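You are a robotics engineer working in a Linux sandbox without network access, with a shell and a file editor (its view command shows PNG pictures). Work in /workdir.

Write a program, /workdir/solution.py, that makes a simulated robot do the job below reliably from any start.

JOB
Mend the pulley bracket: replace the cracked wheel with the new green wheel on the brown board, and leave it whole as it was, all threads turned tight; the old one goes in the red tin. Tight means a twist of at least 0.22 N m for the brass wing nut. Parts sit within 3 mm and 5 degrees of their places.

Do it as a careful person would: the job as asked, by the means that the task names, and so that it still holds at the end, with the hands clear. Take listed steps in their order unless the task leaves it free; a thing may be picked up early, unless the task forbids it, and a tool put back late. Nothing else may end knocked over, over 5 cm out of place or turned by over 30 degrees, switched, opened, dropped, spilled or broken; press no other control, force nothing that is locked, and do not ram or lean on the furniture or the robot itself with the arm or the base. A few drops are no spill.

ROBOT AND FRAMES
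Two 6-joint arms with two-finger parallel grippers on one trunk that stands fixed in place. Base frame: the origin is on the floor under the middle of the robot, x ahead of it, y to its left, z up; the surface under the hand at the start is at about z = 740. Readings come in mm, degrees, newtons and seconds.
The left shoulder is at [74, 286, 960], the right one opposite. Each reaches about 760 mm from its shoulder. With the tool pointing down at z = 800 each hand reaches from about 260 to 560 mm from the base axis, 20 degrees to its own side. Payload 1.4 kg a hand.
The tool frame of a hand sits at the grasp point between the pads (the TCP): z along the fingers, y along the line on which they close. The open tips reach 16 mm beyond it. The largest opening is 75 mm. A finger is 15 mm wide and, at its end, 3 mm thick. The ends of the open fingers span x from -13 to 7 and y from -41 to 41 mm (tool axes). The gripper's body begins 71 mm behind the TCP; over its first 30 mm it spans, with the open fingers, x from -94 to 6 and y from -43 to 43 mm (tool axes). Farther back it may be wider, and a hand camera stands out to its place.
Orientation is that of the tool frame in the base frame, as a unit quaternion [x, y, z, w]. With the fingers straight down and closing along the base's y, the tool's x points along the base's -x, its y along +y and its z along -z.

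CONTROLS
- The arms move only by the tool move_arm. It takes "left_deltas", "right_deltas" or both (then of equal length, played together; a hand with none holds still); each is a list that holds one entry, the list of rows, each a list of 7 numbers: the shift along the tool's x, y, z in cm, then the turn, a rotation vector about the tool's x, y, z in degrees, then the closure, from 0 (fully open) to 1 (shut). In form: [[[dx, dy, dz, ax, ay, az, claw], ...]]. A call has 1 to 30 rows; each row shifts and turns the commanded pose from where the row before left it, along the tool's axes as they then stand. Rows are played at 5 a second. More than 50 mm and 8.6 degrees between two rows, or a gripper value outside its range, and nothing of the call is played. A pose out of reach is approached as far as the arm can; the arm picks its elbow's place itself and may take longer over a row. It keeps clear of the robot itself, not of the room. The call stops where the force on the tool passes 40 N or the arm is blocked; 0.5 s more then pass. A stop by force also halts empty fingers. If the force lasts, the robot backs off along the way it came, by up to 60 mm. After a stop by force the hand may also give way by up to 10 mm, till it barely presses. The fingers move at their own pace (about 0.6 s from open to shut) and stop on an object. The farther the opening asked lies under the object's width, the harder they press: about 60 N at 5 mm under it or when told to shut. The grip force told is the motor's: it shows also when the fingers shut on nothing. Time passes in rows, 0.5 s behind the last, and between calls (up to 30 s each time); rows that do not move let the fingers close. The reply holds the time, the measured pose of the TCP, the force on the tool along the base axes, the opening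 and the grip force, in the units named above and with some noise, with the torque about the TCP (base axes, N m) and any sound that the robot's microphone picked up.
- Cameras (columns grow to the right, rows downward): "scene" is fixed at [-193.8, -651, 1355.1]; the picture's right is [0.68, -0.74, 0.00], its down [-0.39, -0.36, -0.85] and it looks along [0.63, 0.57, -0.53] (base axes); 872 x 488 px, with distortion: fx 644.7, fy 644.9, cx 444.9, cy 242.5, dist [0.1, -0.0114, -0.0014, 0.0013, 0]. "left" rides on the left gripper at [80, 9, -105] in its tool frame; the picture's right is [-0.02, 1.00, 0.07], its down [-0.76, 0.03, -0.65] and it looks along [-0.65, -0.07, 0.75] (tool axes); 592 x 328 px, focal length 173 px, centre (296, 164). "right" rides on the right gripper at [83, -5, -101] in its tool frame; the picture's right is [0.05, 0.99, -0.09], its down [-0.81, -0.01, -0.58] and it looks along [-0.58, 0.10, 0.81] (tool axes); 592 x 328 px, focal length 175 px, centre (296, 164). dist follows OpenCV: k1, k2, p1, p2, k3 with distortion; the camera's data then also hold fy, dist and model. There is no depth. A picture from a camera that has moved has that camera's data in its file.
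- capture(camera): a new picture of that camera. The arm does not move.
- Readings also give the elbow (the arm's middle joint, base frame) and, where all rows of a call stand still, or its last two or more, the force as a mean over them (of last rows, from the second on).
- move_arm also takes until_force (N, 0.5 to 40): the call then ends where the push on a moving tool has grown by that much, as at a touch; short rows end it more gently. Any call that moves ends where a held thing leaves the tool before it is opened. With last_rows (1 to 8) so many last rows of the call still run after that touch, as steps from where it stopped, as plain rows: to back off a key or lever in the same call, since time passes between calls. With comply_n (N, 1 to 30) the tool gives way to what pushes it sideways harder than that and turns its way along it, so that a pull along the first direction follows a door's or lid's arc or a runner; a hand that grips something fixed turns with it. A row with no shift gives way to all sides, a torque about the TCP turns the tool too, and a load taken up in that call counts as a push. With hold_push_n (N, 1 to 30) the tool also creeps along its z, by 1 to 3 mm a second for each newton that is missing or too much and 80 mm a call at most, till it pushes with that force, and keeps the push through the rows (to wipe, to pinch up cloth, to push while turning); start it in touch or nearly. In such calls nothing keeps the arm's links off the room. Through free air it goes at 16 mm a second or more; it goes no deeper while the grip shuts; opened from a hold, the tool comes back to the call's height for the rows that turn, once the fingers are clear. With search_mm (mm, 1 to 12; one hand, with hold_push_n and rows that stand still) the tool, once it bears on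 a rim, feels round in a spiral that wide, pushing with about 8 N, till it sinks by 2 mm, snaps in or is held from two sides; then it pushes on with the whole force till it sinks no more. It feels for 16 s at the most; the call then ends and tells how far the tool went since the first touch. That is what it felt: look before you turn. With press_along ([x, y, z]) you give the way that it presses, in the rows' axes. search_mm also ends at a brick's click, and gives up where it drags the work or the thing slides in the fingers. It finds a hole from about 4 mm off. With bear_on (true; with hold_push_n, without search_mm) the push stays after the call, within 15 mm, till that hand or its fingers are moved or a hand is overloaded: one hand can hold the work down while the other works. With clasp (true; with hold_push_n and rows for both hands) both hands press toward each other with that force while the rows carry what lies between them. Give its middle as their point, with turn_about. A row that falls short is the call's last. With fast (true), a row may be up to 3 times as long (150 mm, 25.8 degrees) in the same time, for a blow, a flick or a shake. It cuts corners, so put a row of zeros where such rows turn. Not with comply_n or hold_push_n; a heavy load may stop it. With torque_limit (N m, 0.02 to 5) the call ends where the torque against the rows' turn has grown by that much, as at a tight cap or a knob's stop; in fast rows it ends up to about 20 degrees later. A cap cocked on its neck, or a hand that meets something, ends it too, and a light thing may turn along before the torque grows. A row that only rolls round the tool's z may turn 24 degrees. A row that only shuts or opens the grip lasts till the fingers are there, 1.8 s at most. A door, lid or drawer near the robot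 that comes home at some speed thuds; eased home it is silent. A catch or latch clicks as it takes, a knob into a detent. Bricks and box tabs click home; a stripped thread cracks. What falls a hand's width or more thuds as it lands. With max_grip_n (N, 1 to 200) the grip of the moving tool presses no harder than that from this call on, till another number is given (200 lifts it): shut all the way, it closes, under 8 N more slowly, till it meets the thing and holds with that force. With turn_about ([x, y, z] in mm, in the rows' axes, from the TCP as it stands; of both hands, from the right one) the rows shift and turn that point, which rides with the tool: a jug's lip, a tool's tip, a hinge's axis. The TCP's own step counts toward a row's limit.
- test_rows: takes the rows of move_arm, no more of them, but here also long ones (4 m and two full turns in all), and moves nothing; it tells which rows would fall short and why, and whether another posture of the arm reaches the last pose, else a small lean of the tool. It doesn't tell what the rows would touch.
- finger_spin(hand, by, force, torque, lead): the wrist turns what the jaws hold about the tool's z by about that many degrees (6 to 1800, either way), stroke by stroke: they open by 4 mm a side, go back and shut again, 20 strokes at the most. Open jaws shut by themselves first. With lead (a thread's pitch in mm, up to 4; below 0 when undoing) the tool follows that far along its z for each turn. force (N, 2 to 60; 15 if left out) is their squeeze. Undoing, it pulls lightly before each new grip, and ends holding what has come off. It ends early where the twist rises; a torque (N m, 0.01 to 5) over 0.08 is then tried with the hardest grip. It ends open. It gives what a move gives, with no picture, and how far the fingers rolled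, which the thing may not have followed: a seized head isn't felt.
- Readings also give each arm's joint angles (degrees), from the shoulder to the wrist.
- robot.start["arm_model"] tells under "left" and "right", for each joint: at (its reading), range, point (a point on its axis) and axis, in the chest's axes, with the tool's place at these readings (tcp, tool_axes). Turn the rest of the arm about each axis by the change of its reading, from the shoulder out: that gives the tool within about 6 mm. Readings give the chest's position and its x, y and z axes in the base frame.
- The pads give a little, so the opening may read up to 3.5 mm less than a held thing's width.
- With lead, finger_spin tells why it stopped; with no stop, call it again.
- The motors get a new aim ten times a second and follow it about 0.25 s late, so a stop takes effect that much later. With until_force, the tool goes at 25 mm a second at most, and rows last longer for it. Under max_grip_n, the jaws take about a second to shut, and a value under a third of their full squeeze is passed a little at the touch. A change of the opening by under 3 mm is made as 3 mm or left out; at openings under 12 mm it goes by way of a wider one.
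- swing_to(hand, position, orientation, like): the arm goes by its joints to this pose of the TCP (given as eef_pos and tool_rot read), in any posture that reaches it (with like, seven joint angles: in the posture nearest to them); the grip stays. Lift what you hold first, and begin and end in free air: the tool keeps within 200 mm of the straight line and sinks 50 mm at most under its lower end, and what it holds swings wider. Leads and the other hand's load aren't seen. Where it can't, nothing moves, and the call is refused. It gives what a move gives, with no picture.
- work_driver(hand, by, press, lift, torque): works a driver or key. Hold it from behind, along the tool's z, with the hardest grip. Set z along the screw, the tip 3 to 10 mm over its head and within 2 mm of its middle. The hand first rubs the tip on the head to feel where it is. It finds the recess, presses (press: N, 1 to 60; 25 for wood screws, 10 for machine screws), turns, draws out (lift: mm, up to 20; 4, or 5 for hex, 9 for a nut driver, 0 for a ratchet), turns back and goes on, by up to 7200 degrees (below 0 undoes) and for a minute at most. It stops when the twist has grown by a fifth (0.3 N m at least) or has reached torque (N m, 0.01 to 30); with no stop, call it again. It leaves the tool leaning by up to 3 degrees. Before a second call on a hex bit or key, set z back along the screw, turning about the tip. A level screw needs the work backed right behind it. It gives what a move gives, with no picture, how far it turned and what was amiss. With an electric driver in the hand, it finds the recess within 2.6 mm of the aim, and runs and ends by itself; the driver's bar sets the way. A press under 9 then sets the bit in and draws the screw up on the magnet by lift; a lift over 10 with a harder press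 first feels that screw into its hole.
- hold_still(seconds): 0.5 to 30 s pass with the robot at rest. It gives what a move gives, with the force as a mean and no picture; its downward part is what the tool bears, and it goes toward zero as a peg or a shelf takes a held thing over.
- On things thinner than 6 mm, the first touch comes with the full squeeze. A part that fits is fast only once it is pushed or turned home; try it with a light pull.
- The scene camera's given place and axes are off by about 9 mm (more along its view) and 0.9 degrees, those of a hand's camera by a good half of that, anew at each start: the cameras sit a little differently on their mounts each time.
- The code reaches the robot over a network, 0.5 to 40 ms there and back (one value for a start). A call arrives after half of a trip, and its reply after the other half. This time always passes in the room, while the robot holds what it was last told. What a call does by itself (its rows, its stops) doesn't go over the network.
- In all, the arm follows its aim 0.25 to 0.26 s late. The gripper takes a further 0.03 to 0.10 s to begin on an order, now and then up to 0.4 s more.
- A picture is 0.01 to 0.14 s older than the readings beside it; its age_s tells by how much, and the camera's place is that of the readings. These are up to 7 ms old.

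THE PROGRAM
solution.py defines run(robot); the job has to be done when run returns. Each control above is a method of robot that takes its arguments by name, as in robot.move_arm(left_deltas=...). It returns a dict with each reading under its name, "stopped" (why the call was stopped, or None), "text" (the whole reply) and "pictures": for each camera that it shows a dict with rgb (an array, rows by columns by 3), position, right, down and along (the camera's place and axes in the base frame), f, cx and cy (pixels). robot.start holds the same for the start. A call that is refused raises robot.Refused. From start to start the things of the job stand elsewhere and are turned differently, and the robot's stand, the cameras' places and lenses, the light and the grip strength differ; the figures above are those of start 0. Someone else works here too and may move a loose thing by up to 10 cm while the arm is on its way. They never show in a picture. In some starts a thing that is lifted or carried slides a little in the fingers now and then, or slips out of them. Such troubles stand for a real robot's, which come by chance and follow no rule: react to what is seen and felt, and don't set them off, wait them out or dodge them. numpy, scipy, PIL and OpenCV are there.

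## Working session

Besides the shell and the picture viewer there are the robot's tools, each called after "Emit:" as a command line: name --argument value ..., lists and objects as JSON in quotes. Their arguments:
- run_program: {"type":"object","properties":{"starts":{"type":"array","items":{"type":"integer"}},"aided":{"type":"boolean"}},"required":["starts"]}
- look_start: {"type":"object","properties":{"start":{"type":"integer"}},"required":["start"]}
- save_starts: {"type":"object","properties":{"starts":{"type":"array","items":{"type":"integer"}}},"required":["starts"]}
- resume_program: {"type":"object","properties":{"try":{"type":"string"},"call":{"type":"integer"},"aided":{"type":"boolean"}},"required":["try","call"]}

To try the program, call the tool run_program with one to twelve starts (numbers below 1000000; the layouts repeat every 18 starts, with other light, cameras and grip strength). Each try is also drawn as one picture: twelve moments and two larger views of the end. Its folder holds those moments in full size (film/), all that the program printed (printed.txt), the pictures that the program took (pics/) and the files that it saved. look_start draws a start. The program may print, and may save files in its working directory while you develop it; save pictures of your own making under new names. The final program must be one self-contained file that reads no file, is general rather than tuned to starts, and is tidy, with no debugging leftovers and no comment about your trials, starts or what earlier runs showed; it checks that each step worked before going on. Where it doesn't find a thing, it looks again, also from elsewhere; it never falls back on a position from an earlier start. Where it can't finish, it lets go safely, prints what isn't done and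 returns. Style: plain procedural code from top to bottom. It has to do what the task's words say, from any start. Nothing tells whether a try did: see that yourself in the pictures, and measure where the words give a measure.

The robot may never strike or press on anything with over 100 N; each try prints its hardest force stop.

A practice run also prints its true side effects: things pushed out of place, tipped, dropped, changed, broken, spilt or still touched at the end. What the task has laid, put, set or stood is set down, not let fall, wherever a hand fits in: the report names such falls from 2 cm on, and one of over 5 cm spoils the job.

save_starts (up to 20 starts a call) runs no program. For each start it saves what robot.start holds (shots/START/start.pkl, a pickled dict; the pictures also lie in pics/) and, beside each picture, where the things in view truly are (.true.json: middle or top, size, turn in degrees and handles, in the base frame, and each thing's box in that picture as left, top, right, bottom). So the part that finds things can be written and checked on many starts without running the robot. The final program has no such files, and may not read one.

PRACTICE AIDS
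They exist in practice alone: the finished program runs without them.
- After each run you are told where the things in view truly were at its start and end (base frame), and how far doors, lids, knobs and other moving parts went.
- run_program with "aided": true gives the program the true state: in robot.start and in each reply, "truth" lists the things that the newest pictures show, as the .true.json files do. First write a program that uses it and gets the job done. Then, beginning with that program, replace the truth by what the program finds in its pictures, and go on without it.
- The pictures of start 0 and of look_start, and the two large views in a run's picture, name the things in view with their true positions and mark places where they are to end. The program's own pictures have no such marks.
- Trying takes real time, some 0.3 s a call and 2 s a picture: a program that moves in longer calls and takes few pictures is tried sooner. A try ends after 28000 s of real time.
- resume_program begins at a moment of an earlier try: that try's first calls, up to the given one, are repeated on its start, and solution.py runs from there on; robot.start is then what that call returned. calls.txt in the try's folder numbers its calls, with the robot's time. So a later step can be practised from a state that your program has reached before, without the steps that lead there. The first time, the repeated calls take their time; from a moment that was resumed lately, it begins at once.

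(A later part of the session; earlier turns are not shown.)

```bash
cd /workdir && sed -n 620,1240p solution.py
```

```text
    Slack tells how far the group's pose may be off along and about its own axes. Gives the new
    pose, the share of the outline that found an edge, and how many points that amounts to."""
    stiffness = 0.5 / np.r_[slack[:3], np.radians(slack[3:])] ** 2
    moved = np.zeros(6)
    for reach in reaches:
        placed = [(kind, pose @ inner) for kind, inner in things]
        probes = list(filter(None, (probe(view, placed, screens, reach) for view in views)))
        if not probes:
            return pose, 0.0, 0.0
        points, pulls, weights, offsets, strengths = map(np.concatenate, zip(*probes))
        local, every = apply(inverse(pose), points), np.arange(len(points))
        for _ in range(5):
            gaps = offsets - np.sum((apply(pose, local) - points) * pulls, axis=1)[:, None]
            votes = strengths / (1 + (gaps / (0.6 * reach - 0.7)) ** 2) ** 2
            best = votes.argmax(axis=1)
            gap, weight = gaps[every, best], votes[every, best] * weights
            slopes = np.c_[pulls @ pose[:3, :3], np.cross(local, pulls @ pose[:3, :3])]
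            step = np.linalg.solve(slopes.T @ (slopes * weight[:, None]) + np.diag(stiffness),
                                   slopes.T @ (weight * gap) - stiffness * moved)
            moved += step
            pose = pose @ frame(turn_by(np.degrees(step[3:])), step[:3])
    found = weights @ ((np.abs(gap) < 0.8) & (weight > 0))
    return pose, found / weights.sum(), found


def merit(fit):
    return fit[1] ** 3 * fit[2]


def edge_maps(view):
    """How much edge there is around each pixel, for twelve directions."""
    if "edges" not in view:
        smooth = cv2.GaussianBlur(view["rgb"], (0, 0), 0.7)
        dx, dy = cv2.Sobel(smooth, -1, 1, 0) / 8, cv2.Sobel(smooth, -1, 0, 1) / 8
        xx, yy, xy = np.sum(dx * dx, axis=2), np.sum(dy * dy, axis=2), np.sum(dx * dy, axis=2)
        angle, strength = 0.5 * np.arctan2(2 * xy, xx - yy), (xx + yy) / (xx + yy + 144)
        maps = [strength * np.cos(angle - k * np.pi / 12) ** 8 * (view["hidden"] == 0)
                for k in range(12)]
        view["edges"] = np.array([cv2.GaussianBlur(m, (0, 0), 1.5)
                                  - 0.7 * cv2.GaussianBlur(m, (0, 0), 6) for m in maps])
    return view["edges"]


def slide_search(view, things, pose, span):
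    """The group's pose, slid by up to span pixels to where its outline meets most edges."""
    points, ways, weights = outline_points(view, [(k, pose @ p) for k, p in things])
    if len(points) < 8:
        return pose
    maps = np.pad(edge_maps(view), ((0, 0), (span, span), (span, span)))
    pixels, normals = image_normals(view, points, ways)
    bins = np.round(heading(normals.T) / 15).astype(int) % 12
    score = sum(weight * maps[k, y:y + 2 * span + 1, x:x + 2 * span + 1]
                for k, (x, y), weight in zip(bins, pixels.round().astype(int), weights))
    y, x = np.array(np.unravel_index(score.argmax(), score.shape)) - span
    return shift(*view["pose"][:3, :2] @ [x, y] * np.median(points[:, 2]) / view["f"]) @ pose


# ---------------------------------------------------------------- where the hands are

def finger_outline(opening):
    """Points on both fingers' outlines, about the pinch point, and the outlines' directions."""
    points, ways = [], []
    for s in (-1, 1):
        corners = (FINGER + [0, opening / 2, 0]) * [1, s, 1] - PINCH
        for a, b, count in zip(corners[:-1], corners[1:], (14, 5, 4, 2, 6, 6, 8, 8)):
            points += [a + (k + 0.5) / count * (b - a) for k in range(count)]
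            ways += [s * (b - a)] * count
    return np.array(points), np.array(ways)


def calibrate_mount(hand, view):
    """Find how the camera sits on its gripper from the fingers' dark outlines."""
    arm = arms[hand]
    given = inverse(arm["read"]) @ view["pose"]
    points, ways = finger_outline(arm["opening"])
    _, normals = image_normals(view, apply(inverse(given), points), ways @ given[:3, :3])
    grey = cv2.GaussianBlur(np.log(view["rgb"].max(axis=2) + 20), (0, 0), 0.8)
    grid = np.mgrid[-13:13.1:1.0, -13:13.1:1.0, -21:21.1:2.0].reshape(3, -1).T
    pixels = project(view, apply(inverse(given), points) - grid[:, None])
    contrast = sample(grey, pixels + 1.5 * normals) - sample(grey, pixels - 1.5 * normals)
    change = np.r_[grid[np.abs(contrast.clip(-0.5, 0.5).sum(axis=1)).argmax()], 0, 0, 0]

    def outline_at(change):
        return project(view, apply(inverse(given @ frame(turn_by(change[3:]), change[:3])), points))

    for reach in (3, 2):
        pixels = outline_at(change)
        offsets, strengths = edges_across(view, pixels, normals, reach)
        edge = pixels + normals * offsets[np.arange(len(points)), strengths.argmax(axis=1), None]
        weights = strengths.max(axis=1) * 3

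        def misfit(change):
            gaps = np.sum((outline_at(change) - edge) * normals, axis=1)
            return np.r_[gaps * weights, change[3:] / 0.35]

        result = least_squares(misfit, change, loss="cauchy")
        change = result.x
    share = np.mean((np.abs(result.fun[:-3]) < 1) & (weights > 0))
    return given @ frame(turn_by(change[3:]), change[:3]), share


def holders(name):
    return [hand for hand in HANDS if arms[hand]["load"] == name]


def pose_of(name):
    hands = holders(name)
    return where(hands[0]) @ arms[hands[0]]["grip"] if hands else parts[name]["pose"]


def fixed_things():
    """The bracket on its board and the parts that are known to sit on it."""
    return [("bracket", np.eye(4))] + [(part["kind"], part["pose"]) for part in parts.values()
                                       if part["at"] == "bracket"]


def hide_hands(view):
    """Mark what the grippers and their loads cover in a view."""
    hulls = []
    for hand in HANDS:
        if "errors" in arms[hand]:
            pose = inverse(view["pose"]) @ where(hand)
            hulls += [apply(pose, hull) for hull in gripper_hulls(arms[hand]["opening"])
                      if hand == view["hand"] or apply(pose, hull)[:, 2].min() > 10]
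    view["hidden"] = silhouette(view, hulls, 2)


def locate_camera(view, guess, search=False):
    """Fit the bracket to a view. Gives the camera's pose and how well it fits."""
    hand = where(view["hand"])
    things = [(kind, inverse(hand) @ pose) for kind, pose in fixed_things()]
    screens = [(part["kind"], pose_of(name)) for name, part in parts.items()
               if part["at"] in ("hand", "board")]
    start = view["pose"] @ inverse(guess) @ hand
    slack, reaches = (1, 1.5, 0.7, 0.2, 0.2, 0.2), (6, 4, 2.5, 2)
    if search:
        start = slide_search(view, things, start, 30)
        slack, reaches = (60, 60, 60, 14, 14, 14), (12, 8, 5, 3, 2)
    pose, share, count = fit_edges([view], things, start, slack, screens, reaches)
    return hand @ inverse(pose) @ view["pose"], share, count


def search_camera(view, best, rounds):
    """Try to better a poor fit of the camera's pose by starting from poses around it."""
    chance = np.random.default_rng(0)
    for _ in range(rounds):
        if best[1] > 0.87:
            break
        jolt = frame(turn_by(chance.normal(0, 2.5, 3)), chance.normal(0, 14, 3))
        best = max(best, locate_camera(view, jolt @ best[0], search=True), key=merit)
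    return best


def photograph(hand):
    view = make_view(state["robot"].capture(camera=hand)["pictures"][hand])
    view["hand"] = hand
    return view


def look(hand, learn=True):
    """Take a picture with a hand's camera and tell from it where the hand truly is."""
    arm, view = arms[hand], photograph(hand)
    view["pose"] = where(hand) @ arm["mount"]
    hide_hands(view)
    fit = locate_camera(view, view["pose"])
    if fit[1] < 0.8:
        fit = max(fit, locate_camera(view, view["pose"], search=True), key=merit)
    pose, share, count = search_camera(view, fit, 20 if len(arm["sightings"]) < 4 else 0)
    view["sure"] = share > 0.55 and count > 60
    if view["sure"]:
        view["pose"] = pose
        if learn:
            learn_pose(hand, pose @ inverse(arm["mount"]))
    return view


def green_mask(view):
    red, green, blue = np.moveaxis(cv2.GaussianBlur(view["rgb"], (0, 0), 0.8) + 4, 2, 0)
    return (green > 1.25 * red) & (green > 1.05 * blue) & (green > 35) & (view["hidden"] == 0)


def bracket_guesses(view, level):
    """Likely places of the bracket in the base frame, each with the axle that lacks green."""
    ground = np.mgrid[250:750:4, -500:500:4].transpose(1, 2, 0).astype(float)
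    green = sample(green_mask(view).astype(np.float32),
                   pixels_of(view, np.dstack([ground, np.full(ground.shape[:2], level + 18)])))
    green = np.tanh(6 * cv2.GaussianBlur(green, (0, 0), 3))
    cells = np.dstack(np.meshgrid(np.arange(green.shape[1]), np.arange(green.shape[0])))
    guesses = {}
    for yaw in range(-36, 37, 2):
        along = turn("z", yaw)[1::-1, 1] / 4
        wheels = [sample(green, cells + y * along) for y in AXLES]
        for odd in range(4):
            score = sum(wheels) - 2 * wheels[odd]
            if score.max() > guesses.get(odd, (0,))[0]:
                x, y = ground[np.unravel_index(score.argmax(), score.shape)]
                guesses[odd] = (score.max(), np.array([x, y, level, yaw]))
    return [guess for _, guess in sorted(guesses.values(), key=lambda g: -g[0])]


def find_bracket(hand):
    """Look over the table till the hand's camera has found its own fingers and the bracket."""
    arm, side = arms[hand], SIDE[hand]
    for x, y, z, yaw in ((380, 180, 940, 0), (400, 130, 960, -10), (350, 260, 920, -10)):
        glide({hand: hand_pose((x, side * y, z), side * yaw, 18)})
        view = photograph(hand)
        arm["mount"], fingers = calibrate_mount(hand, view)
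        view["pose"] = arm["read"] @ arm["mount"]
        fits = []
        for guess in bracket_guesses(view, ROUGH_TABLE_HEIGHT - TABLE):
            arm["errors"] = np.r_[guess, np.zeros(6)]
            view["pose"] = where(hand) @ arm["mount"]
            hide_hands(view)
            fits.append(search_camera(view, locate_camera(view, view["pose"], search=True), 20))
            if fits[-1][1] > 0.87:
                break
        pose, share, count = max(fits, key=merit, default=(None, 0, 0))
        if fingers > 0.7 and share > 0.82 and count > 250:
            board = arm["read"] @ arm["mount"] @ inverse(pose)
            arm["errors"][:4] = [*board[:3, 3], heading(board[:, 0])]
            learn_pose(hand, pose @ inverse(arm["mount"]))
            return
    raise Failed("the bracket was not found")


# ---------------------------------------------------------------- where the parts are

def in_tin(place):
    inside = apply(inverse(parts["tin"]["pose"]), place)[:2]
    return parts["tin"]["at"] == "board" and np.all(np.abs(inside) < TIN_INSIDE)


def floor_at(place, rim=0.0):
    """Height of the board, or beside it of the table."""
    on_board = (place[0] > BOARD_X[0] - rim) & (place[0] < BOARD_X[1] + rim)
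    return TABLE * np.logical_not(on_board & (abs(place[1]) < BOARD_Y + rim))


def lowest(kind, pose):
    return apply(pose, CORNERS[kind])[:, 2].min()


def things_beside(*names):
    """The bracket and all known parts but the named ones."""
    return [("bracket", np.eye(4))] + [(part["kind"], pose_of(name)) for name, part in parts.items()
                                       if name not in names and part["at"] != "lost"]


def fit_part(views, name, pose, slack, about=None, reaches=(4, 2.5, 2)):
    """Fit one part to the views; the slack counts along and about the axes of 'about'."""
    about = shift(*pose[:3, 3]) if about is None else about
    inner = inverse(about) @ pose
    found, share, count = fit_edges(views, [(parts[name]["kind"], inner)], about,
                                    np.array(slack, float), things_beside(name, "tin"), reaches)
    return found @ inner, share, count


def refit(view, name, pose, slack, about=None):
    """Like fit_part; a nut's thin wings are also tried a little turned."""
    yaws = range(-12, 13, 6) if parts[name]["kind"] == "nut" else [0]
    guesses = [displaced(pose, np.array([0, 0, 0, 0, 0, yaw])) for yaw in yaws]
    return max((fit_part([view], name, guess, slack, about) for guess in guesses), key=merit)


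def lying_slack(name, way):
    """How far off a part may be; if it lies flat on the board, only along the board."""
    kind, pose = parts[name]["kind"], parts[name]["pose"]
    flat = floor_at(pose[:3, 3], -8) == 0 and abs(lowest(kind, pose)) < 0.5
    if flat or parts[name]["at"] == "bracket":
        return way, way, 0.05, 0.1, 0.1, 3 * way
    return way, way, 1, 3, 3, 3 * way


def see(view, name):
    """Refit a part that lies loose. False if it is no longer there."""
    part = parts[name]
    pose, share, count = refit(view, name, part["pose"], lying_slack(name, 3))
    if not view["sure"] or share < 0.75 * LEAST_SHARE[part["kind"]] or count < 8:
        return False
    part["pose"] = pose
    return True


def rims_of(mask, least_area):
    """The pixels round each patch of a mask, the largest patch first."""
    rims = cv2.findContours(mask.astype(np.uint8), cv2.RETR_EXTERNAL, cv2.CHAIN_APPROX_NONE)[0]
    return [rim[:, 0] for rim in sorted(rims, key=cv2.contourArea, reverse=True)
            if cv2.contourArea(rim) > least_area]


def bright_discs(view):
    """Pixels of oval patches that are brighter and yellower than all round them."""
    glow = cv2.morphologyEx(view["rgb"] @ np.float32([1, 1, -1]), cv2.MORPH_CLOSE, np.ones((5, 5)))
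    glow, mask = cv2.medianBlur(glow, 5), np.zeros(glow.shape, np.uint8)
    for level in range(100, 340, 12):
        for rim in rims_of(glow > level, 500):
            middle, size, angle = cv2.fitEllipse(rim)
            radii = np.linalg.norm((rim - middle) @ turn("z", angle)[:2, :2] / size, axis=1)
            if radii.std() < 0.025:
                cv2.fillPoly(mask, [rim], 1)
    return mask > 0


def colour_mask(view, colour):
    """Pixels of a colour, judged against the brown of the board; pale ones only on the board."""
    shades = np.log(cv2.GaussianBlur(view["rgb"], (0, 0), 0.8) + 8)
    pixels = np.dstack(np.indices(view["hidden"].shape)[::-1])
    on_board = floor_at(on_level(view, pixels, 0).T).reshape(view["hidden"].shape) == 0
    board = shades[on_board & (view["hidden"] == 0)]
    brown = np.median(board, axis=0) if len(board) else np.log([170, 120, 95])
    red, green, blue = np.moveaxis(shades - brown, 2, 0)
    cream = (2 * green - red - blue > 0.18) & (np.abs(red - green + 0.2) < 0.17) & on_board
    broad = cv2.morphologyEx(cream.astype(np.uint8), cv2.MORPH_OPEN, np.ones((7, 7)))
    return {"green": green_mask(view),
            "red": (red - green > 0.35) & (green - blue < 0.25),
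            "brass": (green - blue > 0.32) & (red - green > -0.15) | cream & (green > 0.3),
            "black": (red + 2.5 * (red - blue) < -1.2) & (red < -0.35) & (red - green > -0.4),
            "pitch black": (red < -1.25) & (red - green > -0.4),
            "cream": bright_discs(view) | (broad > 0),
            "steel": (red - blue < -0.25) & (red > -0.2) & (green < blue) & on_board}[colour]


def patches(view, name):
    """The largest patches that have the part's colour and belong to nothing known.

    A patch tells how far it spans in each direction, and where something may cut it short."""
    kind, back = parts[name]["kind"], inverse(view["pose"])
    hulls = [(other, apply(back @ pose, body["corners"]))
             for other, pose in things_beside(name, "tin") for body in SHAPES[other]
             if body is not BOARD]
    alike = [hull for other, hull in hulls if other in LOOKS_LIKE[parts[name]["colour"]]]
    unseen = np.pad(view["hidden"][1:-1, 1:-1], 1, constant_values=1)
    mask = colour_mask(view, parts[name]["colour"]) > silhouette(view, alike, 1)
    if kind == "cap":
        twins = [hull for other, hull in hulls if other == kind]
        mask |= colour_mask(view, "pitch black") > silhouette(view, twins, 3)
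    mask = cv2.morphologyEx((mask > unseen).astype(np.uint8), cv2.MORPH_CLOSE, np.ones((5, 5)))
    cut = cv2.dilate(unseen | silhouette(view, [hull for _, hull in hulls], 1), np.ones((5, 5)))
    return [{"view": view, "spans": (rim @ COMPASS).max(axis=0),
             "place": on_level(view, rim.mean(axis=0), CORNERS[kind][:, 2].mean())[0],
             "cut": cut[rim[:, 1], rim[:, 0]][(rim @ COMPASS).argmax(axis=0)] > 0}
            for rim in rims_of(mask, 25)[:6]]


def fit_patches(seen, kind, start, freedom):
    """The pose at which a part's shape spans its patches, and by how many pixels it is off."""
    middle = shift(*CORNERS[kind].mean(axis=0))

    def pose_at(change):
        return displaced(start @ middle, change @ np.eye(6)[freedom]) @ inverse(middle)

    def misfit(change):
        corners = apply(pose_at(change), CORNERS[kind])
        over = np.array([(pixels_of(patch["view"], corners) @ COMPASS).max(axis=0) - patch["spans"]
                         for patch in seen])
        return np.where([patch["cut"] for patch in seen] & (over > 0), 0.1 * over, over).ravel()

    result = least_squares(misfit, np.ones(len(freedom)), loss="soft_l1", max_nfev=15)
    return pose_at(result.x), np.abs(result.fun).mean()


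def flat_guesses(seen, kind, place, level):
    """Poses that suit the patches, for each way in which a part can lie on a level."""
    guesses = []
    for tipping, rolling in WAYS_TO_LIE.get(kind, [(0, 0)]):
        for yaw in range(0, 360, 40):
            pose = frame(turn("ZYZ", [yaw, tipping, rolling]), place)
            pose = shift(z=level - lowest(kind, pose)) @ pose
            guesses.append(fit_patches(seen, kind, pose, [0, 1, 5]))
    return guesses


def make_out(views, name, place):
    """The pose of a part that shows near a place in the views, however it lies, and its fit."""
    kind, seen, fits, leaning = parts[name]["kind"], [], [], []
    for view in views:
        seen += [patch for patch in patches(view, name)
                 if length(patch["place"] - place) < CORNERS[kind].max() + 15][:1]
    if seen:
        levels = [floor_at(place)] + [WHEEL_SEAT] * bool(abs(place[0]) < 35 and abs(place[1]) < 200)
        fits = [fit_part(views, name, pose, (2, 2, 0.05, 0.1, 0.1, 8), shift(*place))
                for level in levels for pose, _ in flat_guesses(seen, kind, place, level)]
        leaning = [fit_patches(seen, kind, frame(rotation, place), range(6))[0]
                   for rotation in Rotation.create_group("I").as_matrix()]
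    if kind == "bar":
        leaning = [upright(x, 0, z, yaw) for x in range(-72, 30, 12) for z in (5, 25)
                   for yaw in (-12, -6, 0, 6, 12)]
    for pose in leaning:
        if kind in WAYS_TO_LIE or tilt(pose) < 90:
            pose, share, count = fit_part(views, name, pose, (5, 5, 5, 8, 8, 8), shift(*place),
                                          reaches=(12, 8, 5, 3, 2))
            fits.append((pose, share - LEANING_DOUBT[kind], count))
    return max(fits, key=merit, default=(None, 0, 0))


def look_from(x, y, z):
    """A view by the hand on that side, from as near to the place as it gets; None if unsure."""
    hand = "left" if y > 0 else "right"
    for ahead in sorted(range(-240, 41, 10), key=lambda ahead: abs(ahead - x)):
        lean = least_lean(hand, [((ahead, y, z), 0)], LEANS[:12])
        if lean is not None:
            pose = hand_pose((ahead, y, z), 0, *lean)
            if wrist_gap(hand, pose) < 60:
                go_home(OTHER[hand])
            travel({hand: pose})
            view = look(hand)
            return view if view["sure"] else None
    return None


def examine(name, place):
    """Look at a place from three sides. True if the part is made out there."""
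    views = [look_from(place[0], place[1] + aside, CLEAR + 10) for aside in (-90, 0, 90)]
    pose, share, count = make_out(list(filter(None, views)), name, place)
    if share < LEAST_SHARE[parts[name]["kind"]] or count < 40:
        return False
    parts[name].update(at="board", pose=pose)
    return True


def search(name):
    """Look over the board for a part, first where it was last."""
    kind, last = parts[name]["kind"], parts[name]["pose"][:3, 3] * [1, 1, 0]
    parts[name]["at"], tried = "lost", []
    if kind == "bar" and examine(name, last):
        return
    stations = box((-230, -150, -70, 10), (-310, -190, -60, 60, 190, 310), [0])
    for x, y, _ in sorted(stations, key=lambda station: length(last - [50, 0, 0] - station)):
        view = look_from(x, y, 125)
        near = [patch for patch in patches(view, name)
                if length(patch["place"] - [x, y, 0]) < 200] if view else []
        for patch in sorted(near, key=lambda patch: length(patch["place"] - last)):
            guesses = flat_guesses([patch], kind, patch["place"], floor_at(patch["place"]))
            pose, off = min(guesses, key=lambda guess: guess[1])
            place = apply(pose, CORNERS[kind].mean(axis=0))
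            likely = off < 2 + CORNERS[kind].max() / 12
            if likely and all(length(place - old) > 20 for old in tried):
                if examine(name, place):
                    return
                tried.append(place)
    raise Failed(f"the {name} was not found")


def see_load(view):
    """Correct the grip where the part in the fingers has slid."""
    arm = arms[view["hand"]]
    hand = view["pose"] @ inverse(arm["mount"])
    about = upright(*hand[:3, 3], heading(hand[:, 1]) - 90)
    kept = fit_part([view], arm["load"], hand @ arm["grip"], [0.01] * 6, about, reaches=(2,))
    slid = max((fit_part([view], arm["load"], shift(z=-sunk) @ hand @ arm["grip"],
                         (0.7, 0.5, 4, 1, 3, 2), about) for sunk in (0, 4, 8)), key=merit)
    if slid[1] > max(kept[1] + 0.3, 0.55):
        arm["grip"] = inverse(hand) @ slid[0]


def check_seat(name, hand):
    """See that a part which was put on the bracket sits in its place."""
    seat = parts[name]["pose"]
    pose, share, _ = fit_part([look(hand)], name, seat, (1, 1, 1, 1, 1, 1))
    if share < 0.45 or length(difference(pose, seat)[:3]) > 3:
        parts[name]["at"] = "lost"
        raise Failed(f"the {name} does not sit in its place")


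def count_turn(nut, by):
    nut["pose"] = nut["pose"] @ upright(0, 0, PITCH * by / 360, by)
    nut["pose"][2, 3] = np.clip(nut["pose"][2, 3], NUT_SEAT, THREAD_TOP)


def see_nut(hand):
    """Check the counted turns of a nut against its picture. Gives the heading of its wings."""
    name, view = hand + " nut", look(hand, learn=False)
    guesses = [upright(0, SIDE[hand] * STUD_Y, z, yaw)
               for z in np.linspace(NUT_SEAT, THREAD_TOP, 3) for yaw in range(0, 180, 6)]
    fits = [fit_part([view], name, guess, (0.3, 0.3, 3, 0.5, 0.5, 15)) for guess in guesses]
    pose, share, _ = max(fits, key=merit)
    if share < 0.5:
        raise Failed(f"the {name} is not seen on its stud")
    nut = parts[name]
    count_turn(nut, wrap(heading(pose[:, 0]) - heading(nut["pose"][:, 0]), 180))
    nut["pose"][2, 3] = np.clip(nut["pose"][2, 3], pose[2, 3] - 2.5, pose[2, 3] + 2.5)
    return heading(pose[:, 1])


# ---------------------------------------------------------------- taking and placing parts

def work_heading(hand, place):
    return float(np.clip(bearing_to(hand, place), -45, 45))


def tipped(name):
    return name != "bar" and tilt(parts[name]["pose"]) > 5


def grasp_of(name):
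    """Which grasp suits a part; a nut on its side is taken by the tips of its wings."""
    kind, pose = parts[name]["kind"], parts[name]["pose"]
    return "wings" if kind == "nut" and abs(pose[2, 0]) > abs(pose[2, 1]) + 0.4 else kind


def grasp_headings(hand, name):
    """Headings from which a hand can close on a part, the handiest first."""
    grasp, pose = grasp_of(name), parts[name]["pose"]
    straight = -90 * SIDE[hand] if grasp == "bar" else work_heading(hand, pose[:3, 3])
    if grasp in ("cap", "wheel") and parts[name]["at"] == "bracket":
        return [0 if grasp == "cap" else straight]
    if grasp in ("cap", "wheel") and not 5 < tilt(pose) < 175:
        return [straight + swing for swing in (0, -30, 30, -60, 60, -90, 90)]
    across = {"nut": pose[:3, 0], "bar": pose[:3, 0], "wings": pose[:3, 1]}
    swing = wrap(heading(across.get(grasp, np.cross(pose[:3, 2], [0, 0, 1]))) + 90 - straight, 180)
    return [straight + swing, straight + swing - 180 * np.sign(swing)][:1 + (grasp != "bar")]


def distance(body, points):
    return (points @ body["planes"][:, :3].T + body["planes"][:, 3]).max(axis=-1).min()


def room(hand, name, pose, opening):
    """Roughly how much room all things but the part leave a hand that comes down and shuts."""
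    sweeps = list(map(np.vstack, zip(gripper_hulls(opening), gripper_hulls(max(opening - 19, 12)))))
    sweeps.append(apply(arms[hand]["mount"], box((-15, 15), (-15, 15), (-25, 5))))
    gaps = [wrist_gap(hand, pose)]
    for sweep, margin in zip(sweeps, (1, 1, 2, 2, 12, 6)):
        piece = solid(np.vstack([sweep, sweep + 30 * pose[2, :3]]))
        for kind, place in things_beside(name):
            edges = np.vstack([body["ends"] for body in SHAPES[kind]])
            gaps.append(distance(piece, apply(inverse(pose) @ place, edges)) - margin)
            edges = apply(inverse(place) @ pose, piece["ends"])
            gaps += [distance(body, edges) - margin for body in SHAPES[kind]]
    return min(gaps)


def choose_pose(hand, name, options, opening):
    """The first pose in reach that has room, else the one with most; None if none is in reach."""
    rooms = []
    for pose in options:
        if in_reach(hand, pose) and in_reach(hand, shift(z=CLEAR - pose[2, 3]) @ pose):
            rooms.append((room(hand, name, pose, opening), pose))
            if rooms[-1][0] > 0:
                break
    return max(rooms, key=lambda pair: pair[0], default=(0, None))[1]


def grasp_pose(hand, name, goal):
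    """How the hand takes a part so that it can also bring it to the goal; None if it cannot.

    A tipped part is taken as nearly from its top as can be, so as to stand it up."""
    kind, pose = parts[name]["kind"], parts[name]["pose"]
    height, _, opening = GRASPS[grasp_of(name)]
    inner = [0, SIDE[hand] * BAR_GRASP_Y * (kind == "bar"), height]
    place, yaws, options = apply(pose, inner), grasp_headings(hand, name), []
    place[2] = max(place[2], floor_at(place, 15) + TIP)
    if tipped(name):
        for slant in (0, 8, 16):
            poses = [hand_pose(place, yaw, lean, slant) for yaw in yaws for lean in RIGHTING_LEANS]
            options += sorted(poses, key=lambda option: option[:, 2] @ pose[:, 2])
        return choose_pose(hand, name, options, opening)
    for yaw in yaws:
        there = yaw if kind == "bar" else work_heading(hand, goal) - HUB_FLAT * (kind == "nut")
        stations = [((*place[:2], CLEAR), yaw), ((goal[0], goal[1] + inner[1], CLEAR), there)]
        lean = least_lean(hand, stations, BAR_LEANS if kind == "bar" else LEANS)
        if lean is not None:
            options.append(hand_pose(place, yaw, *lean))
    return choose_pose(hand, name, options, opening)


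def can_take(hand, name, goal):
    """Whether the hand reaches a part and, if that lies loose, can get its fingers round it."""
    part, pose = parts[name], grasp_pose(hand, name, goal)
    if pose is None or part["at"] == "bracket":
        return pose is not None
    return part["misses"] < 2 and room(hand, name, pose, GRASPS[grasp_of(name)][2]) > -2


def reach_for(hands, name, goal):
    """Bring the open fingers round a part, looking on the way whether it is still there."""
    part = parts[name]
    poses = {hand: grasp_pose(hand, name, goal) for hand in hands}
    if any(pose is None for pose in poses.values()):
        raise Failed(f"the {name} is out of reach")
    holds = {hand: inverse(part["pose"]) @ pose for hand, pose in poses.items()}
    part["misses"] += 1
    for hand in hands:
        arms[hand]["gap"] = GRASPS[grasp_of(name)][2]
    for height in (26, 0):
        travel(raised(poses, height))
        views = [look(hand) for hand in hands]
        seen = part["at"] != "board" or all([see(view, name) for view in views])
        if height and not seen and part["misses"] == 1:
            raise Failed(f"the {name} is no longer where it was")
        for hand, hold in holds.items():
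            change = difference(part["pose"] @ hold, poses[hand])
            poses[hand] = displaced(poses[hand], change * [1, 1, 1, 0, 0, 1])
        settle(raised(poses, height), 1.6 if height else 1.1)
    if grasp_of(name) == "wings":
        push(poses, -5, 3, step=1.3)
    return poses


def grip(hands, name, squeeze):
    """Shut the fingers on a part; they open again if they do not find its width."""
    _, width, opening = GRASPS[grasp_of(name)]
    set_fingers(hands, 0, squeeze)
    if any(abs(arms[hand]["opening"] + 1 - width) > 3.5 for hand in hands):
        set_fingers(hands, opening)
        raise Failed(f"the fingers missed the {name}")


def close_on(hands, name):
    """Grip the part between the fingers and note how it sits there."""
    part = parts[name]
    grip(hands, name, 40)
    for hand in hands:
        view = look(hand, learn=False)
        seen = view["pose"] @ inverse(arms[hand]["mount"])
        pose, share, _ = refit(view, name, part["pose"], lying_slack(name, 2), shift(*seen[:3, 3]))
        arms[hand]["grip"] = inverse(seen) @ (pose if share > 0.55 else part["pose"])
    for hand in hands:
        arms[hand]["load"] = name
    part.update(at="hand", misses=0)
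```

```bash
cd /workdir && sed -n 1240,1818p solution.py
```

```text
    part.update(at="hand", misses=0)


def let_go(name, pose, at):
    hands = holders(name)
    if hands:
        set_fingers(hands, GRASPS[grasp_of(name)][2])
    for hand in hands:
        arms[hand]["load"] = None
    parts[name].update(at=at, pose=pose)


def check_hold(name):
    if any(arms[hand]["opening"] < GRASPS[grasp_of(name)][1] - 6 for hand in holders(name)):
        raise Failed(f"the {name} slipped out of the fingers")


def carrying_poses(name, place, yaw=None):
    """Poses of the hands at which the part that they hold stands upright at the place."""
    poses = {}
    for hand in holders(name):
        loose = inverse(arms[hand]["grip"])
        wanted = work_heading(hand, place) if yaw is None else yaw
        spin = 0 if name == "bar" else wanted + 90 - heading(loose[:, 1])
        poses[hand] = upright(*place, spin) @ loose
    return poses


def carry(name, place, yaw=None):
    """Bring a held part over a place in free air, and true it up by eye."""
    travel(raised(carrying_poses(name, place, yaw), 10))
    for rise in (10, 0):
        check_hold(name)
        for hand in holders(name):
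            see_load(look(hand))
        poses = carrying_poses(name, place, yaw)
        if rise:
            move(poses, speed=50)
        settle(poses, 0.5)
    return poses


def resting_place(name, hand):
    """Where on the board a part is kept while it is off the bracket."""
    x, y = RESTING_PLACES[parts[name]["kind"]]
    return x, SIDE[hand] * y, 0


def righting_poses(name, place):
    """The pose of the hand at which the tipped part that it holds stands most nearly upright.

    A part that will need another grip is laid sideways, where the wrist can lean farthest."""
    hand, = holders(name)
    hold, options = arms[hand]["grip"], []
    tilts = {lean: tilt(hand_pose(place, 0, lean) @ hold) for lean in RIGHTING_LEANS}
    for lean in sorted(tilts, key=tilts.get):
        for swing in (0, -35, 35, -70, 70) if tilts[lean] < 50 else (-70, 70, 0):
            pose = hand_pose((0, 0, 0), bearing_to(hand, place) + SIDE[hand] * swing, lean)
            height = max(-lowest(parts[name]["kind"], pose @ hold), TIP)
            options.append(shift(*place) @ shift(z=height) @ pose)
    pose = choose_pose(hand, name, options, GRASPS[grasp_of(name)][2])
    if pose is None:
        raise Failed(f"the {name} cannot be stood up")
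    return {hand: pose}


def lay(name, place, yaw=None):
    """Set a held part down, feeling for the surface; one that leans is rolled over its edge."""
    righted = tipped(name)
    poses = righting_poses(name, place) if righted else carrying_poses(name, place, yaw)
    travel(raised(poses, 14))
    check_hold(name)
    for hand in poses:
        look(hand)
    poses = raised(poses, 5)
    move(poses, speed=50)
    if righted:
        settle(raised(poses, -3))
        roll = shift(*-20 * pose_of(name)[:2, 2], -6)
        poses = {hand: roll @ pose for hand, pose in poses.items()}
        move(poses, speed=20)
    poses, met = push(poses, -14, 3.5, step=2)
    check_hold(name)
    if len(met) < len(poses):
        raise Failed(f"the {name} did not come to rest")
    rest = pose_of(name)
    move(raised(poses, 1))
    let_go(name, upright(*rest[:2, 3], place[2], heading(rest[:, 0])), "board")
    move(raised(poses, 35))
    if righted or not any(see(look(hand), name) for hand in poses):
        search(name)


def drag_clear(name):
    """Draw a part out of a tight spot, held lightly wherever the fingers fit round it."""
    corners = apply(parts[name]["pose"], CORNERS[parts[name]["kind"]])
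    x, y, z = corners.mean(axis=0)
    hand, place = "left" if y > 0 else "right", (x, y, max(z, corners[:, 2].min() + TIP))
    opening = 2 * np.hypot(corners[:, 0] - x, corners[:, 1] - y).max() + 8
    options = [hand_pose(place, yaw, lean)
               for yaw in (0, 30, -30, 60, -60) for lean in (15, 30, 40, 0)]
    pose = choose_pose(hand, name, options, opening)
    if pose is None:
        raise Failed(f"the {name} is out of reach")
    arms[hand]["gap"] = opening
    travel(raised({hand: pose}, 45))
    look(hand)
    settle(raised({hand: pose}, 45))
    parts[name].update(at="lost", misses=0)
    push(raised({hand: pose}, 45), -45, 8)
    if where(hand)[2, 3] > corners[:, 2].max():
        raise Failed(f"the fingers do not fit round the {name}")
    set_fingers([hand], 0, 5)
    away = shift(x=45 * np.sign(x)) if abs(x) < 90 else shift(y=-35 * np.sign(y))
    pose = away @ where(hand)
    move(raised({hand: pose}, 5), {hand: pose}, speed=30)
    set_fingers([hand], opening)
    move(at_least({hand: pose}, CLEAR), speed=60)
    search(name)


def stow(name, hand):
    """Bring a loose part to its resting place; if it lies tipped, stand it up grip by grip."""
    place = resting_place(name, hand)
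    for _ in range(6):
        if not tipped(name) and length(parts[name]["pose"][:3, 3] - place) < 25:
            return
        go_home(*HANDS)
        taker = next((each for each in (hand, OTHER[hand]) if can_take(each, name, place)), None)
        if taker is None:
            drag_clear(name)
        else:
            reach_for([taker], name, place)
            close_on([taker], name)
            lay(name, place)
    raise Failed(f"the {name} would not stand")


def fetch(name, hand, goal):
    """Get a part upright into this hand, if need be by way of its resting place."""
    go_home(OTHER[hand])
    if tipped(name) or not can_take(hand, name, goal):
        stow(name, hand)
        go_home(OTHER[hand])
    poses = reach_for([hand], name, goal)
    close_on([hand], name)
    return poses


def thread_on(name, y, top, seat, yaw=None):
    """Lower a held part over the pin that ends at the height top, down to its seat."""
    rings = [radius * turn("z", angle)[:2, 0] for radius in (1.5, 3) for angle in range(0, 360, 60)]
    for dx, dy in [(0, 0), (0, 0)] + rings:
        start = carry(name, (dx, y + dy, top + 3), yaw)
        poses, _ = push(start, seat - top - 6, 7)
        check_hold(name)
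        heights = [(where(hand) @ arms[hand]["grip"] @ shift(y=poses[hand][1, 3] - y))[2, 3]
                   for hand in poses]
        if max(heights) < seat + 2.5:
            return poses
        move(start, speed=50)
    raise Failed(f"the {name} would not go on")


# ---------------------------------------------------------------- caps

def hold_down(hand):
    """Press the shut fingertips on the middle of the keeper bar, clear of the other wrist."""
    places = [(0, SIDE[hand] * y, NUT_SEAT + TIP) for y in range(-15, 50, 5)]
    poses = [hand_pose(place, 0 if lean == 15 else bearing_to(hand, place), lean)
             for place in places for lean in (15, *range(35, 59, 2))]
    pose = next((pose for pose in poses
                 if in_reach(hand, shift(z=55) @ pose) and wrist_gap(hand, pose) > 0), None)
    if pose is None:
        raise Failed("the bracket cannot be held down")
    arms[hand]["gap"] = 0
    for height in (20, 4):
        travel(raised({hand: pose}, height))
        look(hand)
    settle(raised({hand: pose}, 4), 1.2)
    pose = push(raised({hand: pose}, 2), -6, 3, step=2)[0][hand]
    for force in range(8, 45, 4):
        glide({hand: loaded_aim(hand, pose, force)}, speed=50)
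        strain = length(difference(arms[hand]["aim"], arms[hand]["read"])[3:])
        if arms[hand]["force"][2] > 21 or strain > 17:
            break
    if arms[hand]["force"][2] < 10:
        raise Failed("the bracket is not held down")
    return pose


def remove_cap(hand):
    name, place = hand + " cap", resting_place(hand + " cap", hand)
    if parts[name]["at"] != "bracket":
        return stow(name, hand)
    go_home(OTHER[hand])
    poses = reach_for([hand], name, place)
    resting = {OTHER[hand]: hold_down(OTHER[hand])}
    close_on([hand], name)
    for rise in range(3, 22, 3):
        move(raised(poses, rise))
        if where(hand)[2, 3] > poses[hand][2, 3] + 8:
            break
    if arms[hand]["force"][2] < -5:
        move(poses, speed=30)
        let_go(name, parts[name]["pose"], "bracket")
        raise Failed(f"the {name} would not come off")
    move(resting, raised(resting, 20), speed=80)
    go_home(OTHER[hand])
    return lay(name, place)


def fit_cap(hand):
    name, y = hand + " cap", SIDE[hand] * STUD_Y
    on_stud, snaps = parts[name]["at"] == "bracket", state["snaps"]
    poses = fetch(name, hand, (0, y))
    if not on_stud:
        poses = thread_on(name, y, STUD_TOP, CAP_SEAT + 2)
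    set_fingers([hand], 0)
    for _ in range(20):
        if state["snaps"] > snaps or arms[hand]["force"][2] > 33:
            break
        poses = raised(poses, -2)
        move(poses)
    poses = {hand: frame(poses[hand][:3, :3], where(hand)[:3, 3] + [0, 0, 2])}
    move(poses)
    let_go(name, shift(0, y, CAP_SEAT), "bracket")
    move(raised(poses, 30))
    pose, share, _ = fit_part([look(hand)], name, shift(0, y, CAP_SEAT), (0.2, 0.2, 4, 0.5, 0.5, 1))
    if state["snaps"] == snaps and (share < 0.6 or pose[2, 3] > CAP_SEAT + 0.7):
        raise Failed(f"the {name} did not snap home")


# ---------------------------------------------------------------- wing nuts

def fork_pose(hand, angle, z):
    """The hand astride its stud, turned by angle from the middle of its roll."""
    middle, outward = arms[hand]["fork"]
    return frame(outward @ hand_pose((0, 0, 0), middle + angle, 15)[:3, :3],
                 (0, SIDE[hand] * STUD_Y, z))


def set_up_fork(hand, sense):
    """Find how the hand must slant to turn about its stud, and true the turn up by eye."""
    arm = arms[hand]
    bearing = bearing_to(hand, (0, SIDE[hand] * STUD_Y))
    for slant in range(16):
        arm["fork"] = bearing + arm["errors"][8], turn("ZYZ", [bearing, -slant, -bearing])
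        if all(in_reach(hand, fork_pose(hand, angle, FORK_UP)) for angle in (-SWING, 0, SWING)):
            break
    arm["gap"], rests = FORK_GAP, []
    for angle in (85 * sense, 0, -85 * sense):
        travel({hand: fork_pose(hand, angle, FORK_UP + 6)}, FORK_UP if rests else CLEAR)
        look(hand)
        rests.append(arm["rest"])
    arm["rest"] = np.mean(rests, axis=0)


def hand_angle(hand):
    return wrap(heading(where(hand)[:, 1]) - 90 - arms[hand]["fork"][0])


def wing_angle(hand):
    return wrap(see_nut(hand) - arms[hand]["fork"][0], 180)


def stroke(hand, wings, by):
    """Straddle the nut and push its wings round from one angle by up to half a turn."""
    nut, sense = parts[hand + " nut"], np.sign(by)
    step = 25.1 if abs(by) > 200 else 10.0
    start = np.clip(wings, -SWING, SWING)
    end = np.clip(wings + by + sense * PLAY[sense], -SWING, SWING)
    by = end - sense * PLAY[sense] - wings
    z = nut["pose"][2, 3] + 12.5
    now = hand_angle(hand)
    back = np.linspace(now, start, int(abs(start - now) / 23.5) + 2)[1:]
    forth = np.linspace(start, end, min(int(abs(end - start) / step) + 2, 26 - len(back)))
    path = [(angle, z + 22) for angle in back] + [(start, z + 10)] + [(angle, z) for angle in forth]
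    path += [(end, z), (end - 17 * sense, z + 6), (end - 17 * sense, z + 22)]
    if not play({hand: [aim_for(hand, fork_pose(hand, *point)) for point in path]}):
        raise Failed(f"the fingers caught on the {hand} nut")
    count_turn(nut, by)
    return by


def spin(hand, wings, by):
    """Turn the free-running nut stroke by stroke; above 0 undoes it."""
    sense = np.sign(by)
    while by * sense > 15:
        wings = wrap(wings + 45 * sense, 180) - 45 * sense
        done = stroke(hand, wings, by)
        wings, by = wings + done, by - done


def reach_round_nut(hand, angles, clear):
    """Lower the fingers round the nut at the first angle. Gives the poses for all the angles."""
    place = apply(parts[hand + " nut"]["pose"], [0, 0, GRASPS["nut"][0]])
    yaws = arms[hand]["fork"][0] + np.array(angles)
    lean = least_lean(hand, [(np.r_[place[:2], clear], yaw) for yaw in yaws[[0, -1]]])
    if lean is None:
        raise Failed(f"the {hand} nut is out of reach")
    turning = [{hand: hand_pose(place, yaw, *lean)} for yaw in yaws]
    move(raised(turning[0], 24), turning[0])
    look(hand)
    settle(turning[0], 1.0)
    return turning


def remove_nut(hand):
    name, place = hand + " nut", resting_place(hand + " nut", hand)
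    if parts[name]["at"] != "bracket":
        return stow(name, hand)
    set_up_fork(hand, 1)
    for _ in range(4):
        wings = wing_angle(hand)
        to_go = 360 * (THREAD_TOP - parts[name]["pose"][2, 3]) / PITCH
        spin(hand, wings, 180 * max(np.ceil(to_go / 180 + 0.5), 2) - wings)
        poses, = reach_round_nut(hand, [wing_angle(hand)], CLEAR)
        close_on([hand], name)
        if not push(poses, 6, 6)[1]:
            move(at_least(poses, CLEAR), speed=60)
            return lay(name, place)
        move(poses)
        let_go(name, parts[name]["pose"], "bracket")
        arms[hand]["gap"] = FORK_GAP
        move(raised(poses, 24))
    raise Failed(f"the {name} would not come off")


def twist(hand):
    """The twist with which the hand turns clockwise, as a mean of several readings."""
    readings = [arms[hand]["torque"][2]]
    for _ in range(3):
        play({hand: [arms[hand]["aim"]]})
        readings.append(arms[hand]["torque"][2])
    return np.mean(readings)


def tighten(hand, wings):
    """Grip the nut's hub and turn it on, as far as the wrist goes. True once it is tight."""
    first = wrap(wings + HUB_FLAT - 15, 180) + 15
    angles = np.arange(first, max(first - 75, -90), -2.0)
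    turning = reach_round_nut(hand, angles, FORK_UP - 8)
    grip([hand], hand + " nut", 200)
    play({hand: [aim_for(hand, poses[hand]) for poses in turning[1::2]]}, torque_limit=0.15)
    tight = False
    for index in np.nonzero(angles < hand_angle(hand))[0]:
        move(turning[index])
        tight = arms[hand]["torque"][2] > TIGHT and twist(hand) > TIGHT
        if tight:
            break
    eased = turning[np.abs(angles - hand_angle(hand) - 1).argmin()]
    count_turn(parts[hand + " nut"], hand_angle(hand) - first)
    move(eased)
    set_fingers([hand], FORK_GAP)
    move(raised(eased, 24))
    return tight


def fit_nut(hand):
    name, y = hand + " nut", SIDE[hand] * STUD_Y
    if parts[name]["at"] != "bracket":
        fetch(name, hand, (0, y))
        poses = thread_on(name, y, STUD_TOP, THREAD_TOP, bearing_to(hand, (0, y)) - HUB_FLAT)
        let_go(name, upright(0, y, THREAD_TOP, heading(pose_of(name)[:, 0])), "bracket")
        move(at_least(poses, FORK_UP))
    set_up_fork(hand, -1)
    for _ in range(20):
        wings = wing_angle(hand)
        to_go = 360 * (parts[name]["pose"][2, 3] - NUT_SEAT) / PITCH
        if to_go > 75:
            spin(hand, wings, -min(to_go - 35, 1260))
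        elif tighten(hand, wings):
            return
    raise Failed(f"the {name} did not come tight")


# ---------------------------------------------------------------- bar and wheels

def check_small_parts():
    """See that the caps and nuts are still at their resting places, out of the bar's way."""
    for hand in HANDS:
        view = look_from(-110, SIDE[hand] * 165, CLEAR)
        for name in (hand + " cap", hand + " nut"):
            if view and not see(view, name):
                search(name)
            stow(name, hand)


def remove_bar():
    place = resting_place("bar", "left")
    poses = reach_for(HANDS, "bar", place)
    close_on(HANDS, "bar")
    if push(poses, 9, 9)[1]:
        move(poses)
        let_go("bar", parts["bar"]["pose"], "bracket")
        raise Failed("the bar would not lift")
    move(at_least(poses, CLEAR), speed=50)
    lay("bar", place)


def fit_bar():
    reach_for(HANDS, "bar", (0, 0))
    close_on(HANDS, "bar")
    poses = thread_on("bar", 0, STUD_TOP, BAR_SEAT)
    let_go("bar", shift(0, 0, BAR_SEAT), "bracket")
    move(at_least(poses, CLEAR))
    for hand in HANDS:
        check_seat("bar", hand)
    go_home(*HANDS)


def bin_old_wheel():
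    name, tin = "cracked wheel", parts["tin"]
    if not in_tin(parts[name]["pose"][:3, 3]):
        fetch(name, "left", tin["pose"][:3, 3])
    for _ in range(4):
        place = tin["pose"][:3, 3] + [0, 0, TIN_FLOOR]
        straight = work_heading("left", place)
        yaw = straight + np.clip(wrap(heading(tin["pose"][:, 1]) - straight, 180), -25, 25)
        if holders(name):
            travel(carrying_poses(name, place + [0, 0, 40], yaw))
        if not see(look("left"), "tin"):
            search("tin")
        elif not holders(name):
            break
        elif length(tin["pose"][:2, 3] - place[:2]) < 4:
            lay(name, tin["pose"][:3, 3] + [0, 0, TIN_FLOOR], yaw)
    if holders(name) or not in_tin(parts[name]["pose"][:3, 3]):
        raise Failed("the cracked wheel is not in the tin")
    go_home("left")


def fit_new_wheel():
    y = state["axle"]
    far = least_lean("right", [((0, y, CLEAR), work_heading("right", (0, y)))]) is None
    hand = "left" if far else "right"
    fetch("new wheel", hand, (0, y))
    poses = thread_on("new wheel", y, AXLE_TOP, WHEEL_SEAT)
    let_go("new wheel", shift(0, y, WHEEL_SEAT), "bracket")
    move(raised(poses, 45))
    check_seat("new wheel", hand)
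    go_home(hand)


# ---------------------------------------------------------------- the job

def add_part(name, kind, colour, at, y, z):
    parts[name] = {"kind": kind, "colour": colour, "at": at, "pose": shift(0, y, z), "misses": 0}


def start_up(robot):
    state.update(robot=robot, snaps=0)
    parts.clear()
    for hand in HANDS:
        arms[hand] = {"gap": FULL_OPENING, "load": None, "rest": np.zeros(6), "sightings": []}
    take_readings(robot.start)
    add_part("bar", "bar", "steel", "bracket", 0, BAR_SEAT)
    for y in AXLES:
        add_part(f"wheel {y}", "wheel", "green", "bracket", y, WHEEL_SEAT)
    for hand in HANDS:
        arms[hand]["aim"] = arms[hand]["read"]
        add_part(hand + " cap", "cap", "black", "bracket", SIDE[hand] * STUD_Y, CAP_SEAT)
        add_part(hand + " nut", "nut", "brass", "bracket", SIDE[hand] * STUD_Y, NUT_SEAT)


def survey():
    """Find the bracket with both hands and tell which wheel is the cracked one."""
    tops = np.array([[(-19, y + along, WHEEL_SEAT + 16) for along in (-8, 0, 8)] for y in AXLES])
    greens = []
    for hand in HANDS:
        find_bracket(hand)
        for x, y, z, yaw, lean in ((-60, 140, 100, -45, 12), (-50, 120, 110, 0, 20)):
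            travel({hand: hand_pose((x, SIDE[hand] * y, z), SIDE[hand] * yaw, lean)})
            view = look(hand)
            mask = green_mask(view).astype(np.float32)
            greens.append(sample(mask, pixels_of(view, tops)).mean(axis=1))
    odd = [y for y, green in zip(AXLES, np.max(greens, axis=0)) if green < 0.5]
    if len(odd) != 1:
        raise Failed("the cracked wheel was not made out")
    state["axle"] = odd[0]
    parts["cracked wheel"] = {**parts.pop(f"wheel {odd[0]}"), "colour": "cream"}
    add_part("tin", "tin", "red", "lost", BOARD_Y, 0)
    add_part("new wheel", "wheel", "green", "lost", -BOARD_Y, 0)


STEPS = [("find the bracket", survey),
         ("pull the right cap off", remove_cap, "right"),
         ("pull the left cap off", remove_cap, "left"),
         ("undo the right nut", remove_nut, "right"),
         ("undo the left nut", remove_nut, "left"),
         ("keep the caps and nuts aside", check_small_parts),
         ("lift the keeper bar off", remove_bar),
         ("put the cracked wheel in the tin", bin_old_wheel),
         ("fit the new wheel", fit_new_wheel),
         ("put the keeper bar back", fit_bar),
         ("tighten the right nut", fit_nut, "right"),
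         ("tighten the left nut", fit_nut, "left"),
         ("push the right cap on", fit_cap, "right"),
         ("push the left cap on", fit_cap, "left")]


def take_bar_again(hand):
    """Take the sagging end of the bar again, while the other hand holds on."""
    set_fingers([hand], 50)
    view, held = look(hand), shift(*where(OTHER[hand])[:3, 3])
    sags = [held @ frame(turn("x", -SIDE[hand] * sag)) @ inverse(held) for sag in range(-2, 17)]
    fits = [fit_part([view], "bar", sag @ pose_of("bar"), (1, 2, 1, 1, 1, 1), held, (8, 5, 3, 2))
            for sag in sags]
    pose, share, _ = max(fits, key=merit)
    parts["bar"]["pose"] = pose if share > 0.5 else pose_of("bar")
    reach_for([hand], "bar", (0, 0))
    close_on([hand], "bar")


def put_aside(name):
    """Lay a held part at its resting place; if it has slipped away, it must be looked for."""
    hands, last = holders(name), pose_of(name)
    set_fingers(hands, 0, 40)
    for hand in hands:
        if arms[hand]["opening"] < 1:
            arms[hand]["load"] = None
            move(raised(present(hand), 25), speed=60)
    if not holders(name):
        let_go(name, last, "lost")
        return
    if name == "bar" and len(holders(name)) == 1:
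        take_bar_again(OTHER[holders(name)[0]])
    move(at_least(present(*holders(name)), CLEAR), speed=50)
    lay(name, resting_place(name, hands[0]))


def recover():
    """After a mishap: set down what is still held, and take both hands clear."""
    for name, part in parts.items():
        if part["at"] == "board" and part["misses"]:
            part["at"] = "lost"
        for _ in range(4):
            if holders(name):
                attempt(put_aside, name)
        if holders(name):
            attempt(push, present(*holders(name)), -CLEAR, 5)
            let_go(name, pose_of(name), "lost")
    for hand in HANDS:
        if arms[hand]["opening"] > arms[hand]["gap"] + 2:
            set_fingers([hand], min(arms[hand]["opening"] + 12, FULL_OPENING))
    move(present(*HANDS), at_least(present(*HANDS), CLEAR), speed=60)
    go_home(*HANDS)


def find_lost_parts():
    for name, part in parts.items():
        if part["at"] == "lost":
            search(name)


def attempt(step, *arguments):
    """Run a step. Gives None, or what went wrong."""
    try:
        step(*arguments)
    except (Failed, state["robot"].Refused, ValueError) as trouble:
        return trouble
    return None


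def run(robot):
    start_up(robot)
    for index, (title, *step) in enumerate(STEPS):
        for _ in range(6):
            trouble = attempt(find_lost_parts) or attempt(*step)
            if trouble is None:
                break
            if index:
                attempt(recover)
        else:
            print(f"Gave up because {trouble}.")
            print("Not done:", ", ".join(title for title, *_ in STEPS[index:]))
            return
    attempt(go_home, *HANDS)
```

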